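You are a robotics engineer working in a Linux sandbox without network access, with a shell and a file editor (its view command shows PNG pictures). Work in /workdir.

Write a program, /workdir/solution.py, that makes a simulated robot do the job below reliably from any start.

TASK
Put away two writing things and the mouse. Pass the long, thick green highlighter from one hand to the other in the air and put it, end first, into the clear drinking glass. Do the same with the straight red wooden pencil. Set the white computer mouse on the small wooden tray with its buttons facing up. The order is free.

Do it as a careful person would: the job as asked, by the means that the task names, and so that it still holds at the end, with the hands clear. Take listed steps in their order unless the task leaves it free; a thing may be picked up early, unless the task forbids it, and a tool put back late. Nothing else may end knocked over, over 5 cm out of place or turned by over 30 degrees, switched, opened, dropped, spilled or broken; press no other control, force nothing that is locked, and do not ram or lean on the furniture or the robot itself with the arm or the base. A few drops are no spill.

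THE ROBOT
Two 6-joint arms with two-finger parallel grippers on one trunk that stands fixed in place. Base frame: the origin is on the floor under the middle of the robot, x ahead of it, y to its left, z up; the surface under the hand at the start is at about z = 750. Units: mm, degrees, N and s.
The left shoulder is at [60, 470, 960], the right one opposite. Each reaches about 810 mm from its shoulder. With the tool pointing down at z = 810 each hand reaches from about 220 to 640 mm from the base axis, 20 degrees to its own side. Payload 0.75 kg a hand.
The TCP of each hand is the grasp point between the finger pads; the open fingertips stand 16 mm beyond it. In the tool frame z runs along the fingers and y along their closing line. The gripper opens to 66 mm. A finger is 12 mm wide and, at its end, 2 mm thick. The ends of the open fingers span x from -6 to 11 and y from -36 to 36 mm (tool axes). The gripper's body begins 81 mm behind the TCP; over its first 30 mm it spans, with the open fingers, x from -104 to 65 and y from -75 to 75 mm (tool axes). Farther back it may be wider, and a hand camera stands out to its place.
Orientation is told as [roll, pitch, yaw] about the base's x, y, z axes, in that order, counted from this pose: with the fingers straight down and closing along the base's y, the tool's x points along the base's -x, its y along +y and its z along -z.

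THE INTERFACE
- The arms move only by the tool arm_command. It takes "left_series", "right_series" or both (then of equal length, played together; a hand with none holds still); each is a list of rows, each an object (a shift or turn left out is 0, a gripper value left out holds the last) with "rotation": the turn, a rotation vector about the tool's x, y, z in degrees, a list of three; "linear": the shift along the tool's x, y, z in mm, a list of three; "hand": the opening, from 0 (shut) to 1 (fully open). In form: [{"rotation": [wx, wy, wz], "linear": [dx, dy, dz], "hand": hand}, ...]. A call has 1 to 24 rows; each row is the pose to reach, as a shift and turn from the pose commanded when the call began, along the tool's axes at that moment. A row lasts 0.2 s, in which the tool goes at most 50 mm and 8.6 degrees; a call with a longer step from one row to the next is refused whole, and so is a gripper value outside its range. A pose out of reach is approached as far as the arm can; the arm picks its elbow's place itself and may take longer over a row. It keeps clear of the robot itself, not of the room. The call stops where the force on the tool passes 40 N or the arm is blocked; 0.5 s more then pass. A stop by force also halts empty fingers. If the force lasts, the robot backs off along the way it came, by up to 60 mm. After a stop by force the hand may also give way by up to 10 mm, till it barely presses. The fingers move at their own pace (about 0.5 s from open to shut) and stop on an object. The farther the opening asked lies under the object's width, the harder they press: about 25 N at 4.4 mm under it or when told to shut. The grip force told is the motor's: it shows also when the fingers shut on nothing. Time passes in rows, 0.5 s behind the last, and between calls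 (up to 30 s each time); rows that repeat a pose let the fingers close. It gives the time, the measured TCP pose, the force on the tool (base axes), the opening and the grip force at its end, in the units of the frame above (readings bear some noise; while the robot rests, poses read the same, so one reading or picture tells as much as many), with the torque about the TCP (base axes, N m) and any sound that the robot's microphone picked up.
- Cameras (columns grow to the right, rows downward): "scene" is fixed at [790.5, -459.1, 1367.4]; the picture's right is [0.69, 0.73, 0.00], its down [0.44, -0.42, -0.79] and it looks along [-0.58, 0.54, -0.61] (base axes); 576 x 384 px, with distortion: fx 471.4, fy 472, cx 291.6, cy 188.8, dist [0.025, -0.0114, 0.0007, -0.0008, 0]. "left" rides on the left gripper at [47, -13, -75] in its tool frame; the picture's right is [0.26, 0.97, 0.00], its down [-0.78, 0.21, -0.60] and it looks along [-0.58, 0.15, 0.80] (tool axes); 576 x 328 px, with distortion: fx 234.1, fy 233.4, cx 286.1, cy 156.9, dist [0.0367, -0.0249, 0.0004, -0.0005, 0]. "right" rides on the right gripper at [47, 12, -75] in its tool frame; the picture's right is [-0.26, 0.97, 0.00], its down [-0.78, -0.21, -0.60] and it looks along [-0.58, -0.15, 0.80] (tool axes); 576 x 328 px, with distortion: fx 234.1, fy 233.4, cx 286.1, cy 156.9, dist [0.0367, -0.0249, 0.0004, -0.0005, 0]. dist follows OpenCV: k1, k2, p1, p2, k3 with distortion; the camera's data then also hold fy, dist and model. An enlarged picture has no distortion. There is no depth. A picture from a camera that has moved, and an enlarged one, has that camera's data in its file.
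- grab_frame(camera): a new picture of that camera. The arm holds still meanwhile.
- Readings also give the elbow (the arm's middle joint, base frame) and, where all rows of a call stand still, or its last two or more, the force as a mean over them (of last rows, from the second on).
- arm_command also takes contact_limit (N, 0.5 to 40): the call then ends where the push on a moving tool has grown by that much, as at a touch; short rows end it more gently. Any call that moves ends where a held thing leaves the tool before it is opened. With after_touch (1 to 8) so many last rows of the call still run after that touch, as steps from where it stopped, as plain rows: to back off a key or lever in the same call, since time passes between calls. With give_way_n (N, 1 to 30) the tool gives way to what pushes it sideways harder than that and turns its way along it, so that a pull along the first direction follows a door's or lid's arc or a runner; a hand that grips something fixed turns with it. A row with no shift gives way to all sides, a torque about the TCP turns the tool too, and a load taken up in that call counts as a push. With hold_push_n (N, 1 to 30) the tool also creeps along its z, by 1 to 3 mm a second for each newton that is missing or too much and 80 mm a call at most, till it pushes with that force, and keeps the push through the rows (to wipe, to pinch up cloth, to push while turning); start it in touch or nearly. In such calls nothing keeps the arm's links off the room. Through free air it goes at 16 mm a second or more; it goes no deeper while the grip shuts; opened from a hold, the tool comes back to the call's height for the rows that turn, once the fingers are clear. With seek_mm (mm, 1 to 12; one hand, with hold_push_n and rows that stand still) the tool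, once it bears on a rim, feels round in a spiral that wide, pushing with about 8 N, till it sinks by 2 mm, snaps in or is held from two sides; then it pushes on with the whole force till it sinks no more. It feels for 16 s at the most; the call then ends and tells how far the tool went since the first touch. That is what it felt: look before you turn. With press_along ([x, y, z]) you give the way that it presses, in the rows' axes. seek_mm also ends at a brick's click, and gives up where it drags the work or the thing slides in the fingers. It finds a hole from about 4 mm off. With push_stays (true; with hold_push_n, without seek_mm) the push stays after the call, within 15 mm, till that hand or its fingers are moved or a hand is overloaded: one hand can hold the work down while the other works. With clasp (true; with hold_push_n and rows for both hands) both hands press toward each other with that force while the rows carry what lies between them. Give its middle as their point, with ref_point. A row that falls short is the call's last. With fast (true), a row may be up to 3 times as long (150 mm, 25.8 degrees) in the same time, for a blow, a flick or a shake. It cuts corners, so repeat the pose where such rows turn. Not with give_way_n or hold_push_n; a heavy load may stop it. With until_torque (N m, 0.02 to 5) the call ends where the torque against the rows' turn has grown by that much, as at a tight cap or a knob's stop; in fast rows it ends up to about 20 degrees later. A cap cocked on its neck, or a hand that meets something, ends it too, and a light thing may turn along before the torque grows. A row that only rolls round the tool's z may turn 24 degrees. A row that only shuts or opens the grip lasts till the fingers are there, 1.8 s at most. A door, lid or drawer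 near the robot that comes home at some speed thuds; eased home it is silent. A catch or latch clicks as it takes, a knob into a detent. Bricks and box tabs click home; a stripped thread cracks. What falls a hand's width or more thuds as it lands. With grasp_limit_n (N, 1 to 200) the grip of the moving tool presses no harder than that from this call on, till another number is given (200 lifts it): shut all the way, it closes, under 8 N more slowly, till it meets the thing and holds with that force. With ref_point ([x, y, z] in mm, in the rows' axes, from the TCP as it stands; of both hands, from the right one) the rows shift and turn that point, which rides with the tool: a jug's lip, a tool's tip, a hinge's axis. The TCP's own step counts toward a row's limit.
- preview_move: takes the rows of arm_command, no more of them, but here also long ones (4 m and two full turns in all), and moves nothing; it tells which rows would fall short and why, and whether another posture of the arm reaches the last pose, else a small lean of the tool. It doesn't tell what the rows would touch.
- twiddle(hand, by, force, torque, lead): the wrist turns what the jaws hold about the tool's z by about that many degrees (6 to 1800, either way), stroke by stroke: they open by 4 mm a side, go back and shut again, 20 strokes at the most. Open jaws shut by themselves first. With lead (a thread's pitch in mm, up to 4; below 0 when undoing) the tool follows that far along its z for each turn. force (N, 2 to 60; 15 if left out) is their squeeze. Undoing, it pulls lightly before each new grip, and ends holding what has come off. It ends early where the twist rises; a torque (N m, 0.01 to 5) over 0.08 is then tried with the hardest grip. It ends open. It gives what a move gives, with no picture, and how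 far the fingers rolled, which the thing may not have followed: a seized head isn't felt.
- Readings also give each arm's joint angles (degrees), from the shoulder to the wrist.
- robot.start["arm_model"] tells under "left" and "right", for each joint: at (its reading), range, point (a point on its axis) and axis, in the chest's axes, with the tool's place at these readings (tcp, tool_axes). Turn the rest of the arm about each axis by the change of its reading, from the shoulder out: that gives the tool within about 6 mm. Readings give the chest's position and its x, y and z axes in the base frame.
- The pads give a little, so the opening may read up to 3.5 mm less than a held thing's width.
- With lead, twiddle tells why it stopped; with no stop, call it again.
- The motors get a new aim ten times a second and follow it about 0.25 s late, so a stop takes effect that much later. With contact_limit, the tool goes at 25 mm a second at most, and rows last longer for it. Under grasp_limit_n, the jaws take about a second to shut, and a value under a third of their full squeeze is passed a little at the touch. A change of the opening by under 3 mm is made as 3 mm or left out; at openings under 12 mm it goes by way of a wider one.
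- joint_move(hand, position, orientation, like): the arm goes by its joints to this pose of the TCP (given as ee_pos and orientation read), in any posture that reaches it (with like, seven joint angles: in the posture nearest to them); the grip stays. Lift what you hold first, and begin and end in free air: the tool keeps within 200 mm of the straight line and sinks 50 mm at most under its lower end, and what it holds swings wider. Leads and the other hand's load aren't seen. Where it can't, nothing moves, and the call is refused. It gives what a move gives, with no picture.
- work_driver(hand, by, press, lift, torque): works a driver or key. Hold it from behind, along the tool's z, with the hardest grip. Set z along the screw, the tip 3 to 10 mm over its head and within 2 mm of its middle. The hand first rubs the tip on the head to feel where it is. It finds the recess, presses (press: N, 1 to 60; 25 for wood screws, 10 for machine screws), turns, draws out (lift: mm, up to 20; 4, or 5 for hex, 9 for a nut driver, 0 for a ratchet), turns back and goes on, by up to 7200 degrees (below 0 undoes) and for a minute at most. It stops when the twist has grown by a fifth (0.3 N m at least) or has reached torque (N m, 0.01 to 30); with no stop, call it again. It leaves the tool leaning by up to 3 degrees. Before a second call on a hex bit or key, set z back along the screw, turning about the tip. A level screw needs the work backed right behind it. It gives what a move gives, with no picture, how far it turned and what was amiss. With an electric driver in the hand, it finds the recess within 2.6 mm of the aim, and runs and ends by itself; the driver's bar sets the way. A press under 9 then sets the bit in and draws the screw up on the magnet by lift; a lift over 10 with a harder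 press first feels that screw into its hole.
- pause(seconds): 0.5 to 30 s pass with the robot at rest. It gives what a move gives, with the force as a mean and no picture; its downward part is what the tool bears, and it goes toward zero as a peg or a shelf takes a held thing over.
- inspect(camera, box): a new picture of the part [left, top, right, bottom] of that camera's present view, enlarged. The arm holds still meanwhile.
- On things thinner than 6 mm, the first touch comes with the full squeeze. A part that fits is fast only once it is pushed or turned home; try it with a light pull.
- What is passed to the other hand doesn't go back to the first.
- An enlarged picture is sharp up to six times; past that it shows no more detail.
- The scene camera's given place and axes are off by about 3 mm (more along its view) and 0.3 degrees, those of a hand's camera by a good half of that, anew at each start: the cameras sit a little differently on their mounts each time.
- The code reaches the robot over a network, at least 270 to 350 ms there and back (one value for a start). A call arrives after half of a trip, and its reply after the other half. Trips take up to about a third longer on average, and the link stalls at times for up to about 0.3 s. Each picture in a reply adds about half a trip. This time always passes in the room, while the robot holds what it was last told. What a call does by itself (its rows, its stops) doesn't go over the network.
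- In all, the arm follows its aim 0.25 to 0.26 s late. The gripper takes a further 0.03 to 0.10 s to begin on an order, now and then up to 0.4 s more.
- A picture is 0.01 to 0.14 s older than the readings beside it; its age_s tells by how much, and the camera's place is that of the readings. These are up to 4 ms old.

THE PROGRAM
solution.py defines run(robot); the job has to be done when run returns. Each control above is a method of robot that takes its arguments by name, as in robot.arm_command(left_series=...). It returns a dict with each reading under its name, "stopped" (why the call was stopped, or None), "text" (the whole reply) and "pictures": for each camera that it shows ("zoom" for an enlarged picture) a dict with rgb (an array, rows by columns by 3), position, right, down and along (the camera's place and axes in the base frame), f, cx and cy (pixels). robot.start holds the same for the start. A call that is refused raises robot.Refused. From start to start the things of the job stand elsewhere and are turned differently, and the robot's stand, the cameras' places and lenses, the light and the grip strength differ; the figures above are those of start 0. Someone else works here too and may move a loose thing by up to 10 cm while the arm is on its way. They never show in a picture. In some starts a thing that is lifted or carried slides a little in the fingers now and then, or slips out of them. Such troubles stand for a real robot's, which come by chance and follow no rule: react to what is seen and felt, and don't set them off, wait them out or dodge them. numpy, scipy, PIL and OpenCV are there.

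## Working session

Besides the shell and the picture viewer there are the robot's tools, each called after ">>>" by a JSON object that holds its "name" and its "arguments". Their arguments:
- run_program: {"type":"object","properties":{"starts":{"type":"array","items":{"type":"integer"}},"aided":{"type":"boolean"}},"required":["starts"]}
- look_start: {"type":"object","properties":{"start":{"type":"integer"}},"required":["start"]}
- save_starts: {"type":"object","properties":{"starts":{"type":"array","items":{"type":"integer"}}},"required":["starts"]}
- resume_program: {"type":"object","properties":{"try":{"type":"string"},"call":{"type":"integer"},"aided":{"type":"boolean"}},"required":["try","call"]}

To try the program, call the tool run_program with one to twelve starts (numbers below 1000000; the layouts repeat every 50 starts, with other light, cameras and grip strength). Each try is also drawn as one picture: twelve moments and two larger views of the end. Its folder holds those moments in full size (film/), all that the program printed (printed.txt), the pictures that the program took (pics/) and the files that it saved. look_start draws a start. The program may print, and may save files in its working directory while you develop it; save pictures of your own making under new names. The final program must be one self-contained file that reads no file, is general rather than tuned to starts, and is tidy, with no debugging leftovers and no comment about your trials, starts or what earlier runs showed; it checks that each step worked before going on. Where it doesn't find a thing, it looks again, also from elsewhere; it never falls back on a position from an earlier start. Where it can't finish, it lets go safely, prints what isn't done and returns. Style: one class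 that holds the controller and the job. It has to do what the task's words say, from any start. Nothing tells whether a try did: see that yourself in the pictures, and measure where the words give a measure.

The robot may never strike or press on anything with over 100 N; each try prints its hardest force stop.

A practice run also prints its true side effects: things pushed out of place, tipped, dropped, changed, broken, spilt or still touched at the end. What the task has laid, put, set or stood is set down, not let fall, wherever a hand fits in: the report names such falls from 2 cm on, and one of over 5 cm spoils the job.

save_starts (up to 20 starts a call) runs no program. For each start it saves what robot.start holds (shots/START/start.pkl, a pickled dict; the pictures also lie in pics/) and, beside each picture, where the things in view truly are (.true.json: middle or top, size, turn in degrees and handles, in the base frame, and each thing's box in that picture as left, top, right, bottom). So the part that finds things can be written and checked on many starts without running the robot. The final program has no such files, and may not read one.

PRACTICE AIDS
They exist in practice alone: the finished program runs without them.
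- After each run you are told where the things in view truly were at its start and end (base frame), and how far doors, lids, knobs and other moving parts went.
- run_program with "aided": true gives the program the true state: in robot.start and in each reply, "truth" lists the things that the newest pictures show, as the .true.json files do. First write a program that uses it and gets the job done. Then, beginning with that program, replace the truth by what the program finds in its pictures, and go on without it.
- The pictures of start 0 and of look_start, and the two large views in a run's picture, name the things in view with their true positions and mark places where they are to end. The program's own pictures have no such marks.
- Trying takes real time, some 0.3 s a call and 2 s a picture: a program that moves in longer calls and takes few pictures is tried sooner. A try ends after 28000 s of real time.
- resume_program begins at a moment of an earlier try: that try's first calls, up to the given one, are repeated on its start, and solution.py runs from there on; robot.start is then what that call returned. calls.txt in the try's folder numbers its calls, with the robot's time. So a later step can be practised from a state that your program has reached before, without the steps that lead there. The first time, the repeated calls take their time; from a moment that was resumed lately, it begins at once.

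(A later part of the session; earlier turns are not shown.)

View /tmp/m.png

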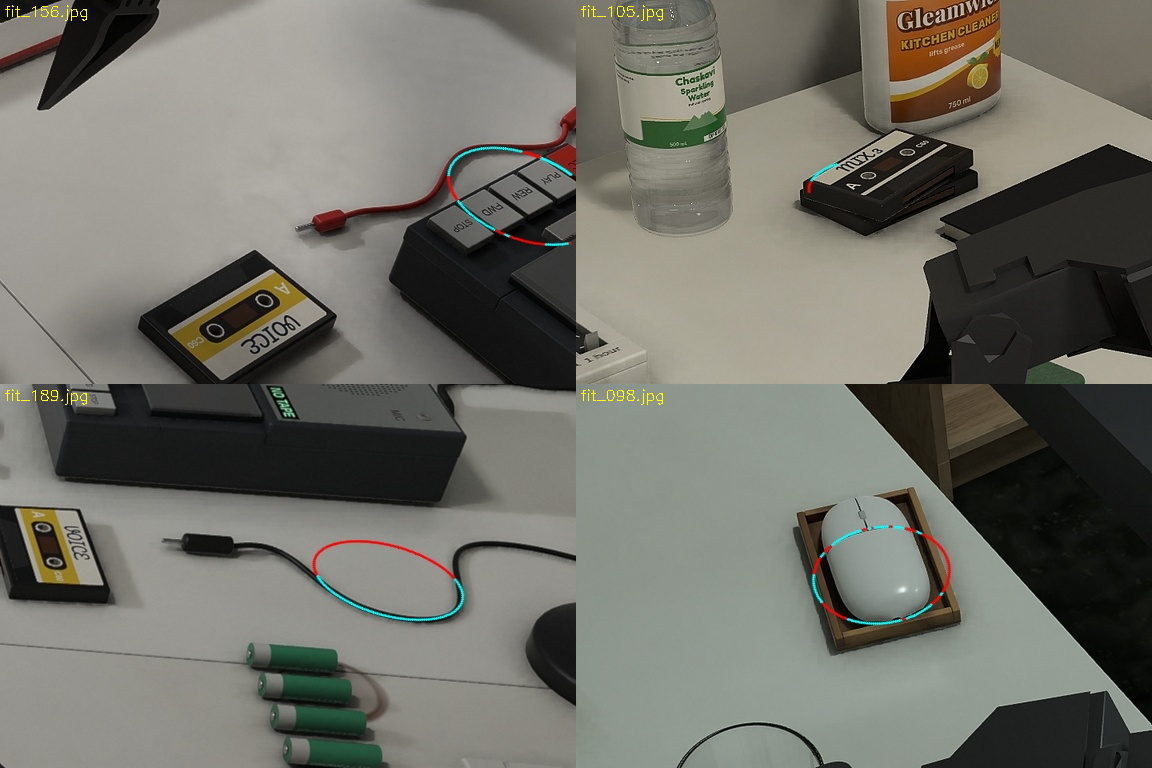

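```bash
cd /workdir && ls && wc -l src/* && cat src/f_seeing.py
```

```text
__pycache__
build.sh
cases
dev
pics
runs
shots
solution.py
src
start0
  106 src/a_geometry.py
  145 src/b_shapes.py
  173 src/c_pictures.py
  282 src/d_body.py
  305 src/e_moving.py
  184 src/f_seeing.py
  481 src/g_job.py
 1676 total
    # ------------------------------------------------------------ seeing

    def picture(self, camera, box=None):
        if box is None:
            view = develop(self.robot.grab_frame(camera=camera)["pictures"][camera])
        else:
            view = develop(self.robot.inspect(camera=camera, box=box)["pictures"]["zoom"])
        view.camera = camera
        if camera in HANDS:
            self.note_pose(camera, view.pose @ inv(self.arms[camera].mount), self.arms[camera].q)
        return view

    def close_up(self, point, radius=110):
        """An enlarged picture of the scene round a point; the whole scene where the point lies outside it."""
        seen = place(inv(self.overview.pose), point)
        middle, half = pixels(self.overview, seen), radius * self.overview.focal / max(seen[2], 100)
        box = np.clip([middle - half, middle + half], 0, self.overview.size - 1).astype(int)
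        return self.picture("scene", box.ravel().tolist() if (box[1] - box[0]).min() > 20 else None)

    def view_of(self, camera, name):
        if camera in HANDS:
            return self.picture(camera)
        return self.close_up(self.spot(name) + [0, 0, 50 * (name == "glass")])

    def sighted(self, view, name, points):
        """Where these points of a thing lie in the picture, and which of them show there, but for its contents."""
        camera, points = self.locate_camera(view, self.mean)[0], place(self.pose(name), points)
        where = pixels(view, place(inv(camera), points))
        inside = (np.abs(where - view.size / 2) < view.size / 2).all(1)
        screens = [each for each in OPAQUE if HOMES[each] != name]
        return where, inside & ~self.hidden(view.camera, camera[:3, 3], name, points, screens)

    def in_sight(self, view, name):
        """The share of a thing that lies in the picture and is not hidden."""
        return self.sighted(view, name, GLASS_RIM if name == "glass" else THINGS[name].cloud)[1].mean()

    def red_throughout(self, view):
        """Whether red shows all along what is taken for the pencil, which tells it from a bent red lead."""
        where, shows = self.sighted(view, "pencil", block((-82, -55, -35, -15, 5, 25, 45, 65), [0], [0]))
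        return (sample(view.shades["red"], where[None])[0][shows] > 0.12).all()

    def white_on_top(self, view):
        """Whether what is taken for the mouse is white, which tells it from the empty tray."""
        where, shows = self.sighted(view, "mouse", mouse_top(oval(80, 34, 2.8, 16)))
        return sample(view.shades["white"], where[None])[0] @ shows > 0.7 * shows.sum()

    def adopt(self, view, name, guesses, spread, least_sight=0.7):
        """Tries each guessed pose of a loose thing, and keeps the best if the picture agrees."""
        before = self.remember()
        best, highest = None, 0
        for guess in guesses:
            self.lay(name, guess, spread)
            fit = self.match(view, [name])
            if fit.support.get(name, 0) > 0.72 and fit.score > highest and self.in_sight(view, name) > least_sight:
                best, highest = (fit, guess), fit.score
        if best is not None:
            self.lay(name, best[1], spread)
            self.mean, self.cov = best[0].mean, best[0].cov
            if name != "mouse" or self.white_on_top(view):
                return True
        self.restore(before)
        return False

    def search(self, view, name):
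        """Looks for a thing anywhere on the table in this picture."""
        for guess in patches(view, self.locate_camera(view, self.mean)[0], THINGS[name]):
            if view.camera in HANDS and norm(guess[:3, 3] - view.pose[:3, 3]) > HAND_SIGHT:
                continue
            near = self.close_up(guess[:3, 3] + [0, 0, THINGS[name].patch[1]]) if view.camera == "scene" else view
            turns = (0,) if name in ("glass", "tray") else (0, 180)
            guess, spread = self.resting(name, guess)
            if self.adopt(near, name, [guess @ frame(axes=turn(0, 0, angle)) for angle in turns], spread):
                return True
        return False

    def viewpoint(self, hand, target, azimuth, elevation, distance, spin=0):
        """A tool pose whose camera sees the target just beyond the fingertips, looking down along the azimuth."""
        sight = np.array([-0.3, 0, 0.954])
        axes = turn(0, 0, azimuth) @ turn(0, elevation - 72.5, 0) @ DOWN @ turn(*sight * spin)
        return frame(target - axes @ (self.arms[hand].mount[:3, 3] + sight * distance), axes)

    def survey(self, hand, target, aside=0, elevation=70, distance=300, spin=0):
        """Takes a picture of a place on the table with a hand's camera, from as near this angle as the arm gets."""
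        obstacles, outward = self.obstacles(hand), target - self.arms[hand].shoulder
        options = []
        for back, lower, further in itertools.product(range(0, 300, 50), (0, 12), (0, 60)):
            pose = self.viewpoint(hand, target - back * direction(heading(outward)), heading(outward) + aside,
                                  elevation - lower, distance + further, spin)
            options.append((back / 40 + lower / 8 + further / 40, raised(pose, max(0, TABLE + 150 - pose[2, 3]))))
        pose, _ = self.cheapest(options, lambda pose: self.cost(hand, pose, obstacles, least_gap=30))
        if pose is not None:
            self.travel(hand, pose)
        return self.picture(hand)

    def watch(self, hand, target, name, points):
        """Points a free hand's camera at the target, from where it sees these points past the other hand."""
        obstacles = self.obstacles(hand)
        self.open_wide(hand)
        options = []
        for aside, elevation, distance in itertools.product((0, -25, 25, -50, 50), (60, 47, 36), (230, 300, 400)):
            pose = self.viewpoint(hand, target, heading(target - self.arms[hand].shoulder) + aside, elevation, distance)
            covered = self.hidden(hand, place(pose, self.arms[hand].mount[:3, 3]), name, points).mean()
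            options.append((10 * covered + distance / 100 + abs(elevation - 50) / 15 + abs(aside) / 60, pose))
        pose, _ = self.cheapest(options, lambda pose: self.cost(hand, pose, obstacles, least_gap=45))
        if pose is not None:
            self.travel(hand, pose)

    def still_there(self, view, name):
        """Whether the picture shows a loose thing where it was last seen."""
        if name not in self.anchors:
            return False
        self.loosen(name, NUDGED)
        return name in self.absorb(view, self.anchors) and self.in_sight(view, name) > 0.55

    def found_in_scene(self, name):
        if name in self.anchors and self.still_there(self.view_of("scene", name), name):
            return True
        return self.search(self.picture("scene"), name)

    def found_by_hand(self, name, target):
        """Looks at a place from the nearest free hand. What turns up anew has to show from another side as well."""
        hand = min(HANDS, key=lambda hand: (bool(self.load(hand)), norm(self.arms[hand].shoulder - target)))
        if not self.load(other(hand)):
            self.park(other(hand))
        self.open_wide(hand)
        view = self.survey(hand, target - (45, 0, 0), distance=340)  # the picture ends close behind its target
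        if self.still_there(view, name):
            return True
        last = self.pose(name) if name in self.anchors else None
        if not self.search(view, name):
            return False
        views = (self.survey(hand, self.spot(name), aside, 58) for aside in (35, -35))
        if (name != "pencil" or self.red_throughout(view)) and any(self.still_there(each, name) for each in views):
            return True
        self.anchors.pop(name) if last is None else self.lay(name, last)
        return False

    def find(self, name):
        """Makes sure where a loose thing is: where it was last seen, anywhere in the scene, or from the hands."""
        if self.found_in_scene(name):
            return
        last = self.spot(name) if name in self.anchors else np.array([self.inland, 0, TABLE])
        for hand in sorted(HANDS, key=lambda hand: bool(self.load(hand))):
            self.make_room(hand, last)
        if self.found_in_scene(name):
            return
        scene = self.picture("scene")
        likely = [guess[:3, 3] for guess in patches(scene, self.locate_camera(scene, self.mean)[0], THINGS[name])]
        grid = block((self.inland + 70, self.inland - 70), range(-320, 321, 160), [TABLE])
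        places = [last, *likely[:2], *sorted(grid, key=lambda each: norm(each - last))]
        places += [each + (70, 80, 0) for each in places]
        if self.losses[name] >= SEARCHES or not any(self.found_by_hand(name, target) for target in places):
            self.losses[name] += 1
            self.anchors.pop(name, None)
            raise RuntimeError(f"the {name} is nowhere to be seen")

    def calibrate(self, hand):
        """Finds an arm's offsets by looking at the things from all sides. Begins anew where the views don't agree."""
        shoulder, before = self.arms[hand].shoulder, self.remember()
        nearest = sorted((self.spot(name) for name in self.anchors), key=lambda spot: norm(spot - shoulder))
        side = np.sign(shoulder[1])
        target = np.mean(nearest[:3] or [[self.inland, 150 * side, TABLE]], 0)
        for first in range(3):
            self.restore(before)
            sightings = 0
            for aside, elevation, distance, spin in np.roll(CALIBRATION_VIEWS, -first, 0):
                view = self.survey(hand, target, aside * side, elevation, distance, spin * side)
                sightings += len(set(self.absorb(view, [*self.anchors, hand], searches=5)) - {hand})
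            if sightings >= 2 * len(self.anchors):
                break
        self.park(hand)

    def prepare(self):
        """Maps the things with the scene camera and calibrates the arms on them; twice, if it shows only a few."""
        for hand in HANDS:
            self.jump(hand, self.posture(hand, self.parking[hand]))
        scene = self.picture("scene")
        mapped = sum(self.search(scene, name) for name in THINGS)
        for _ in range(1 if mapped >= 3 else 2):
            for hand in HANDS:
                self.calibrate(hand)
            for name in THINGS:
                self.find(name)
```

```bash
cd /workdir && cat src/g_job.py
```

```text
    def agreement(self, name, views):
        """Fits a thing to each picture in turn. Adds up by how much they bear it out or fall short of that."""
        total = 0
        for view in views:
            fit = self.match(view, [name])
            margin = fit.support.get(name, GOOD_SUPPORT) - GOOD_SUPPORT
            if margin > 0:
                self.mean, self.cov = fit.mean, fit.cov
            total += margin
        return total

    def check_swing(self, name, views):
        """Raises if the pictures agree on a held thing at another angle or the other way round, and notes that."""
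        if all(self.match(view, [name]).support.get(name, 1) >= GOOD_SUPPORT for view in views):
            return
        hand, in_tool, before = self.holder(name), self.in_tool(name), self.remember()
        best, highest = None, max(0.1, self.agreement(name, views) + 0.25)
        swung = [frame(PAD, turn(0, angle, 0)) @ frame(-PAD) @ in_tool for angle in range(-90, 91, 15)]
        for guess in (*swung, in_tool @ frame(axes=turn(0, 0, 180))):
            self.restore(before)
            self.attach(name, guess, 2.5 * SLID, hand)
            agreement = self.agreement(name, views)
            if agreement > highest:
                best, highest = self.remember(), agreement
        self.restore(best or before)
        if best:
            raise RuntimeError(f"the {name} lies otherwise in the fingers than was thought")

    def verify(self, names, cameras):
        """Measures the named things anew, allowing for a nudge or a slide. Raises if one of them isn't seen."""
        missing = list(names)
        for leeway in (1, 3):
            for name in missing:
                self.loosen(name, leeway * np.array(SLID if self.holder(name) else NUDGED))
            views = [self.view_of(camera, names[0]) for camera in cameras]
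            if self.holder(names[0]):
                self.check_swing(names[0], views)
            seen = [name for view in views for name in self.absorb(view, self.anchors)]
            missing = [name for name in missing if name not in seen]
            if not missing:
                return
            self.note(self.robot.pause(seconds=0.5))
            self.check_grips()
        raise RuntimeError(f"the {missing[0]} is not where it was expected")

    # ------------------------------------------------------------ picking up and setting down

    @staticmethod
    def grasps(name):
        """Tool poses in the frame of a lying thing, each with a cost for its tilt and its place."""
        thing = THINGS[name]
        rolls = (0, -5, 5, -11, 11) if name in PENS else (0,)
        corners = block((-6, 6), (-thing.opening / 2 - 2, thing.opening / 2 + 2), [0])
        for (rank, (back, up)), flip, pitch, roll in itertools.product(
                enumerate(thing.grips), (0, 180), (0, -10, 10, -21, 21, -32, 32), rolls):
            axes = turn(0, 0, flip) @ turn(roll, 0, 0) @ turn(0, pitch, 0) @ DOWN
            x = back if flip and name in PENS else -back
            tips = np.array([x, 0, 0]) + axes[:, 2] * ((corners @ axes[2]).max() + up - thing.lift) / axes[2, 2]
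            yield 3 * rank + abs(pitch) / 16 + abs(roll) / 4, frame(tips - axes @ (PAD[0], 0, FINGERTIP), axes)

    def on_tray(self, name):
        return "tray" in self.anchors and (np.abs(between(self.pose("tray"), self.pose(name))[:2]) < TRAY_HALF).all()

    def plan_grasp(self, name, hands, onward_cost):
        """The best hand and grasp for a lying thing, counting what is to be done with it afterwards; or None."""
        touchable = [name, "tray"] if self.on_tray(name) else [name]
        obstacles = {hand: self.obstacles(hand, [*touchable, other(hand)]) for hand in hands}

        def cost(option):
            hand, grasp = option
            total = sum(self.cost(hand, raised(self.pose(name) @ grasp, height), obstacles[hand],
                                  THINGS[name].opening, least_gap=3) for height in (0, HOVER)) / 2
            return total + onward_cost(hand, inv(grasp)) if total < np.inf else total

        return self.cheapest([(tilt, (hand, grasp)) for hand in hands for tilt, grasp in self.grasps(name)], cost)[0]

    def take(self, name, hand):
        """Shuts the fingers on the thing, which lines it up between them, and checks that they hold it."""
        self.relax(hand)
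        self.grip(hand, 0)
        if not -5.5 < self.width(hand) - THINGS[name].girth < 3 or self.reading[hand + "_grip_force"] < 8:
            raise RuntimeError(f"the {hand} hand missed the {name}")
        in_tool = inv(self.pose(hand)) @ self.pose(name)
        along, across = in_tool[:3, 0] * (1, 0, 1), np.array([0, np.copysign(1, in_tool[1, 1]), 0])
        along /= norm(along)
        lined_up = frame(in_tool[:3, 3] * (1, 0, 1), np.c_[along, across, np.cross(along, across)])
        self.attach(name, lined_up, GRIPPED, hand)

    def descend(self, name, hand, pose):
        """Brings a hand down, look by look, to just over this pose in the frame of a lying thing."""
        for height, tolerance in ((22, 1.5), (5, 1.2)):
            self.slide(hand, raised(self.pose(name) @ pose, height), tolerance)
            self.verify([name], [hand])

    def pick(self, name, hands, onward_cost):
        """Finds a loose thing and lifts it with one of these hands."""
        self.find(name)
        plan = self.plan_grasp(name, hands, onward_cost)
        if plan is None and name == "mouse" and self.spot(name)[0] < STAND_FRONT + GRASP_ROOM:
            self.push_mouse_inland()
            plan = self.plan_grasp(name, hands, onward_cost)
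        if plan is None:
            raise RuntimeError(f"the {name} can't be grasped where it lies")
        hand, grasp = plan
        self.park(other(hand))
        hover = raised(self.pose(name) @ grasp, HOVER)
        if self.cost(hand, hover, self.obstacles(hand), FULL_OPENING, least_gap=12) < np.inf:
            self.open_wide(hand)
        else:
            self.grip(hand, THINGS[name].opening)
        self.travel(hand, hover)
        self.verify([name], [hand])
        self.grip(hand, THINGS[name].opening)
        self.descend(name, hand, grasp)
        self.slide(hand, raised(self.pose(name) @ grasp, -TOUCH))
        self.take(name, hand)
        self.withdraw(hand, CARRY)
        self.verify([name], [hand])
        self.found_in_scene("glass")  # it is tall enough to stand in the way, and may have been moved meanwhile

    def release(self, name, spread):
        """Opens the fingers a little; the thing stays about where it is."""
        hand, pose = self.holder(name), self.pose(name)
        self.lay(name, pose, spread)
        self.grip(hand, THINGS[name].loose)

    @staticmethod
    def landing(in_tool, rest):
        """The tool's pose that sets a thing down at this pose, or as near it as the fingertips allow."""
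        tool = rest @ inv(in_tool)
        return raised(tool, max(0, TABLE - place(tool, FINGER)[:, 2].min()))

    def rest_cost(self, hand, in_tool, rest, obstacles, least_gap=8):
        landing = self.landing(in_tool, rest)
        return sum(self.cost(hand, raised(landing, up), obstacles, least_gap=least_gap) for up in (0, CARRY)) / 2

    def set_aside(self, name):
        """Sets a held thing down on a free part of the table that both hands reach."""
        hand, in_tool, thing = self.holder(name), self.in_tool(name), THINGS[name]
        self.park(other(hand))
        obstacles = self.obstacles(hand)
        leans = [(0, 0), (0, 180), (12, 180), (24, 180)] if name in PENS else [(0, 0)]
        end = self.far_end(name) if name in PENS else np.eye(4)
        options = []
        for x, y, yaw, (pitch, roll) in itertools.product(
                self.inland + np.array([-75, -40, -5, 30]), range(-300, 301, 30), range(0, 360, 30), leans):
            rest = frame(axes=turn(0, 0, yaw) @ turn(0, pitch, 0) @ turn(roll, 0, 0)) @ inv(end)
            rest[:3, 3] = x, y, TABLE + thing.lift + rest[2, 3]
            far = max(norm(rest[:2, 3] - arm.shoulder[:2]) for arm in self.arms.values())
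            options.append((max(0, far - 560) / 15 + pitch / 4 + norm(rest[:3, 3] - self.spot(name)) / 200, rest))

        def cost(rest):
            total = self.rest_cost(hand, in_tool, rest, obstacles)
            return total + self.relay_cost(other(hand), rest) if name == "mouse" and total < np.inf else total

        rest, _ = self.cheapest(options, cost)
        if rest is None:
            raise RuntimeError(f"there is no free place for the {name}")
        self.travel(hand, raised(self.landing(in_tool, rest), CARRY))
        self.slide(hand, raised(self.landing(in_tool, rest), -1), pace=5)
        self.relax(hand)
        self.release(name, LYING)
        self.withdraw(hand, 70)
        self.lay(name, lying(name, rest))

    # ------------------------------------------------------------ the mouse

    def plan_push(self):
        """A hand, the pose of its shut fingers beside the mouse, and a shift inland, in the mouse's frame; or None."""
        mouse = self.pose("mouse")
        inland = np.sign(mouse[0, 1])
        others = np.vstack([self.cloud(each) for each in self.anchors if each != "mouse"])
        free = list(itertools.takewhile(
            lambda length: cdist(place(mouse, MOUSE_SHELL + (0, inland * length, 0)), others).min() > 6,
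            range(18, 61, 6)))
        obstacles = {hand: self.obstacles(hand, ["mouse", other(hand)]) for hand in HANDS}
        options = []
        for hand, flip, pitch, (aside, up) in itertools.product(HANDS, (0, 180), (0, -15, 15), PUSH_POINTS):
            axes = turn(-24 * inland, 0, 0) @ turn(0, pitch, 0) @ turn(0, 0, flip) @ DOWN
            start = frame((-2, -inland * aside, up) - axes @ (PAD[0], 0, FINGERTIP), axes)
            options += [(up / 4 + abs(pitch) / 10 - length / 12, (hand, start, frame((0, inland * length, 0))))
                        for length in free]

        def cost(option):
            hand, start, shift = option
            poses = raised(mouse @ start, HOVER), mouse @ start, mouse @ shift @ start
            return sum(self.cost(hand, pose, obstacles[hand], 0, least_gap=2) for pose in poses) / 3

        return self.cheapest(options, cost)[0]

    def push_mouse_inland(self):
        """Slides the mouse by its side away from the robot's stand, next to which no finger has room to grasp it."""
        plan = self.plan_push()
        if plan is None:
            raise RuntimeError("the mouse can't be got away from the robot's stand")
        hand, start, shift = plan
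        self.park(other(hand))
        self.grip(hand, 0)
        self.travel(hand, raised(self.pose("mouse") @ start, HOVER))
        self.verify(["mouse"], [hand])
        self.descend("mouse", hand, start)
        self.slide(hand, self.pose("mouse") @ start, 1.2)
        self.lay("mouse", self.pose("mouse") @ shift)
        self.slide(hand, self.pose("mouse") @ start, pace=4)
        self.withdraw(hand, 70)
        self.open_wide(hand)
        self.find("mouse")

    def seats(self):
        return [self.pose("tray") @ frame((0, 0, TRAY_SEAT), turn(0, 0, flip)) for flip in (0, 180)]

    def seat_costs(self, hand, in_tool):
        obstacles = self.obstacles(hand, ["mouse", "tray", other(hand)])
        return [self.rest_cost(hand, in_tool, seat, obstacles, least_gap=3) for seat in self.seats()]

    def mouse_cost(self, hand, in_tool):
        return min(*self.seat_costs(hand, in_tool), RELAY_COST)

    def relay_cost(self, hand, rest):
        """How hard it will be for this hand to take the mouse from a place where the other sets it down."""
        obstacles = self.obstacles(hand, ["mouse", other(hand)])
        plain = [grasp for tilt, grasp in self.grasps("mouse") if tilt < 1.5]
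        return min(RELAY_COST, *(self.cost(hand, rest @ grasp, obstacles, FULL_OPENING) for grasp in plain))

    def put_mouse(self):
        """Sets the mouse on the tray; or on the table between the hands, where the same hand can't reach both."""
        self.find("tray")
        if not self.holder("mouse"):
            self.pick("mouse", HANDS, self.mouse_cost)
        hand = self.holder("mouse")
        costs = self.seat_costs(hand, self.in_tool("mouse"))
        if min(costs) == np.inf:
            return self.set_aside("mouse")
        aim = lambda height: raised(self.landing(self.in_tool("mouse"), self.seats()[np.argmin(costs)]), height)
        self.travel(hand, aim(CARRY - TRAY_SEAT))
        self.verify(["mouse", "tray"], [hand, "scene"])
        self.slide(hand, aim(10), 1.5)
        self.verify(["mouse", "tray"], [hand, "scene"])
        self.slide(hand, aim(0), pace=4)
        self.release("mouse", SEATED)
        self.withdraw(hand, 70)
        self.check_home("mouse", hand)

    # ------------------------------------------------------------ the pens

    def far_end(self, name, in_tool=None):
        """A frame at the end of a held pen that is far from the fingers, in the pen's own; x leads out of the pen."""
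        in_tool = self.in_tool(name) if in_tool is None else in_tool
        out = np.sign(in_tool[:3, 0] @ (in_tool[:3, 3] - PAD)) * np.array([1, 0, 0])
        up = np.cross(out, in_tool[1, :3])
        up /= norm(up)
        return frame(out * THINGS[name].length / 2, np.c_[out, np.cross(up, out), up])

    def plan_meeting(self, name):
        """Where the giving hand holds the pen out, and the taking hand's pose in the pen's frame."""
        giver, end, in_tool = self.holder(name), self.far_end(name), self.in_tool(name)
        taker, side = other(giver), np.sign(self.arms[giver].shoulder[1])
        around = self.obstacles(giver, [taker])
        below = np.vstack([self.cloud(each)[:, :2] for each in self.anchors if each not in PENS])
        options = []
        for x, y, height, yaw, roll, twist in itertools.product(
                (-90, -50, -10, 30, 75), (-90, -40, 10, 60, 110), (125, 165, 210),
                (-90, -70, -110, -50, -130), (-45, -20, 0, 20, 45), (-90, 90)):
            axes = turn(0, 0, yaw * side) @ turn(roll, 0, 0)
            pen = frame((self.inland + x, y * side, TABLE + height), axes) @ inv(end)
            clasp = end @ frame((-THINGS[name].stub, 0, 0), turn(twist, 0, 0) @ turn(0, -135, 0)) @ frame(-PAD)
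            if (pen @ clasp)[2, 2] < 0.1:
                free = cdist(place(pen, THINGS[name].cloud[::9])[:, :2], below).min()
                risk = abs(x + 10) / 60 + abs(y + 40) / 100 + height / 60 + max(0, 45 - free) / 15
                options.append((risk, (pen, clasp)))

        def cost(option):
            pen, clasp = option
            q = self.posture(giver, pen @ inv(in_tool))
            if q is None or self.posture(taker, pen @ clasp) is None:
                return np.inf
            obstacles = self.obstacles(taker, [name], q)
            return (self.cost(giver, pen @ inv(in_tool), around, least_gap=15)
                    + max(self.cost(taker, pen @ clasp @ frame((0, 0, -back)), obstacles, FULL_OPENING, least_gap=10)
                          for back in (0, BACK_OFF)))

        return self.cheapest(options, cost)[0]

    def hand_over(self, name):
        giver = self.holder(name)
        taker = other(giver)
        self.park(taker)
        plan = self.plan_meeting(name)
        if plan is None:
            self.set_aside(name)
            raise RuntimeError(f"the {name} can't be passed the way it is held")
        meeting, clasp = plan
        aim = lambda back: self.pose(name) @ clasp @ frame((0, 0, -back))
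        self.open_wide(taker)
        self.travel(giver, meeting @ inv(self.in_tool(name)))
        self.verify([name], [giver, "scene"])
        self.travel(taker, aim(BACK_OFF))
        for back in (22, 0, 0):
            self.verify([name], [taker, giver])
            self.slide(taker, aim(back), 1.5)
        self.take(name, taker)
        self.takers[name] = taker
        self.grip(giver, 45)
        self.slide(giver, self.pose(giver) @ frame((0, 0, -BACK_OFF)))
        self.verify([name], [giver, taker])
        self.park(giver)

    def ways_in(self, name):
        """Frames for a pen's lower end, from the foot of the glass, with costs for little room and little lean."""
        radius, glass = THINGS[name].girth / 2, self.spot("glass")
        others = [self.cloud(pen) - glass for pen in PENS if pen in self.done and pen in self.anchors]
        for azimuth, aside, half in itertools.product(range(0, 360, 30), (0, -14, 14, -19, 19), (14, 7)):
            lean = np.degrees(np.arctan2(2 * half, GLASS_TOP - GLASS_FLOOR))
            way = frame(axes=turn(0, 0, azimuth)) @ frame((-half, aside, GLASS_FLOOR + 2), turn(0, 90 + lean, 0))
            shaft = place(way, block(np.linspace(-THINGS[name].length, 0, 40), [0], [0]))
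            walls = min(FLOOR_BORE + 3, TOP_BORE - 2) - np.hypot(half, aside)
            gap = min([walls] + [cdist(shaft, cloud).min() for cloud in others]) - radius
            if gap > 0:
                for spin in range(0, 360, 30):
                    yield max(0, 11 - gap) / 2 + (20 - lean) / 8, way @ frame(axes=turn(spin, 0, 0))

    def plan_insertion(self, name, hand, in_tool):
        """The best frame for the pen's lower end, from the foot of the glass, or None; and its cost."""
        obstacles = self.obstacles(hand, [name, other(hand)])
        glass, from_end = frame(self.spot("glass")), inv(in_tool @ self.far_end(name, in_tool))

        def cost(way):
            over, inside = (glass @ way @ frame((-back, 0, 0)) @ from_end for back in (OVER_RIM, 0))
            if self.posture(hand, inside @ frame((0, 0, -BACK_OFF))) is None:
                return np.inf
            return sum(self.cost(hand, pose, obstacles, THINGS[name].loose, least_gap=2) for pose in (over, inside)) / 2

        return self.cheapest(self.ways_in(name), cost)

    def insert(self, name):
        hand, end = self.holder(name), self.far_end(name)
        way, _ = self.plan_insertion(name, hand, self.in_tool(name))
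        if way is None:
            self.set_aside(name)
            raise RuntimeError(f"the {name} can't be put into the glass the way it is held")
        aim = lambda back: frame(self.spot("glass")) @ way @ frame((-back, 0, 0)) @ inv(self.in_tool(name) @ end)
        self.park(other(hand))
        self.travel(hand, aim(OVER_RIM))
        points = [place(aim(back) @ self.in_tool(name), THINGS[name].cloud) for back in (0, OVER_RIM)]
        points.append(place(self.pose("glass"), GLASS_RIM))
        self.watch(other(hand), self.spot("glass") + (0, 0, 65), name, np.vstack(points))
        for back, tolerance in ((OVER_RIM - 20, 2.5), (12, 2.5), (0, None)):
            self.verify([name, "glass"], [other(hand), "scene", hand])
            self.slide(hand, aim(back), tolerance)
        self.release(name, LEANING)
        self.slide(hand, self.pose(hand) @ frame((0, 0, -BACK_OFF)))
        self.check_home(name, other(hand))

    def pen_cost(self, name, hand, in_tool):
        """How hard it will be to get a pen into the glass after this hand has picked it up like this."""
        end = in_tool @ self.far_end(name, in_tool)
        if name not in self.takers:
            stretch = norm(self.arms[other(hand)].shoulder - self.spot("glass")) - 650
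            leans_over_end = end[2, 0] < -0.25
            return max(0, stretch) / 8 + RELAY_COST * leans_over_end
        if norm(end[:3, 3] - PAD) < GLASS_TOP + 5:
            return RELAY_COST
        return min(self.plan_insertion(name, hand, in_tool)[1], RELAY_COST)

    def put_pen(self, name):
        """Picks a pen up, passes it to the other hand unless that has had it already, and puts it into the glass."""
        self.find("glass")
        if not self.holder(name):
            self.pick(name, [self.takers[name]] if name in self.takers else HANDS, partial(self.pen_cost, name))
        if name not in self.takers:
            self.hand_over(name)
        self.insert(name)

    # ------------------------------------------------------------ checking and recovering

    def home_poses(self, name):
        """The poses in which a thing may rest where it is to end."""
        if name == "mouse":
            return self.seats()
        radius = THINGS[name].girth / 2
        lean = np.degrees(np.arctan2(FLOOR_BORE + TOP_BORE - 2 * radius - 4, GLASS_TOP - GLASS_FLOOR))
        foot = frame((radius + 2 - FLOOR_BORE, 0, GLASS_FLOOR + radius / 2), turn(0, lean - 90, 0))
        middle = foot @ frame((THINGS[name].length / 2, 0, 0))
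        return [frame(self.spot("glass"), turn(0, 0, azimuth)) @ middle @ frame(axes=turn(0, 0, flip))
                for azimuth in range(0, 360, 30) for flip in (0, 180)]

    def is_home(self, name):
        pose = inv(self.pose(HOMES[name])) @ self.pose(name)
        if name == "mouse":
            return norm(pose[:2, 3]) < 7.5 and abs(pose[0, 0]) > 0.985 and pose[2, 2] > 0.98
        rise = np.sign(pose[2, 0]) * pose[:3, 0] * THINGS[name].length / 2
        low, high = pose[:3, 3] - rise, pose[:3, 3] + rise
        if not low[2] < 35 < GLASS_TOP < high[2]:
            return False
        mouth = low + (high - low) * (GLASS_TOP - low[2]) / (high[2] - low[2])
        return max(norm(low[:2]), norm(mouth[:2])) < TOP_BORE + 4

    def seen_home(self, name, view):
        self.anchors.pop(name, None)
        self.loosen(HOMES[name], NUDGED)
        self.absorb(view, self.anchors)
        spread = SEATED if name == "mouse" else LEANING
        return self.adopt(view, name, self.home_poses(name), spread, least_sight=0.4) and self.is_home(name)

    def check_home(self, name, camera):
        """Counts a thing as done only if a picture shows it resting in its place. Looks from several sides."""
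        home = HOMES[name]
        self.done.discard(name)

        def views():
            yield self.view_of(camera, home)
            for each in HANDS:
                self.park(each)
            yield self.view_of("scene", home)
            for hand in sorted(self.free_hands(), key=lambda hand: norm(self.arms[hand].shoulder - self.spot(home))):
                self.open_wide(hand)
                for aside in (0, 35, -35):
                    yield self.survey(hand, self.spot(home) + (0, 0, 40), aside, 60)
                self.park(hand)

        if home not in self.anchors or not any(self.seen_home(name, view) for view in views()):
            self.anchors.pop(name, None)
            raise RuntimeError(f"the {name} is not seen at the {home}")
        self.done.add(name)

    def back_away(self, hand):
        """Takes a hand without a load away from the things; it first lets go of whatever it has shut on."""
        if self.reading[hand + "_grip_force"] > 3:
            self.grip(hand, self.width(hand) + 12)
        if not self.parked(hand) and not self.attempt(self.slide, hand, self.pose(hand) @ frame((0, 0, -BACK_OFF))):
            self.withdraw(hand, BACK_OFF)

    def recover(self, name):
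        """Clears the free hands away. A thing that was lost near its place may have come to rest in it."""
        free = self.free_hands()
        for step, hand in itertools.product((self.back_away, self.park), free):
            self.attempt(step, hand)
        if {name, HOMES[name]} <= set(self.anchors) and len(free) == 2 and (name == "mouse" or name in self.takers):
            if norm((self.spot(name) - self.spot(HOMES[name]))[:2]) < (90 if name in PENS else 40):
                self.attempt(self.check_home, name, "scene")

    def attempt(self, step, *arguments):
        """Runs a step, and tells whether it went through."""
        try:
            step(*arguments)
            return True
        except (RuntimeError, self.robot.Refused) as trouble:
            print(trouble)
            return False

    def put_away(self, name):
        """Tries till the thing is in its place. If it won't go there, it is set down on the table."""
        for tried in range(ATTEMPTS):
            if name in self.done:
                return
            self.variety = 4 * (tried > 1)
            if not (self.attempt(self.put_mouse) if name == "mouse" else self.attempt(self.put_pen, name)):
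                self.recover(name)
        for _ in range(ATTEMPTS):
            if self.holder(name) and not self.attempt(self.set_aside, name):
                self.recover(name)

    def work(self):
        """Puts the things away, looks them over, and makes up for what is amiss."""
        self.attempt(self.prepare)
        for _ in range(2):
            for name in HOMES:
                if not any(map(self.load, HANDS)):
                    self.put_away(name)
            for hand in HANDS:
                if not self.attempt(self.park, hand) and not self.load(hand):
                    self.attempt(self.back_away, hand)
            for name in sorted(self.done):
                self.attempt(self.check_home, name, "scene")
            if len(self.done) == len(HOMES):
                return print("All three things are put away.")
        print("Not done: " + ", ".join(name for name in HOMES if name not in self.done))


def run(robot):
    DeskTidier(robot).work()
```

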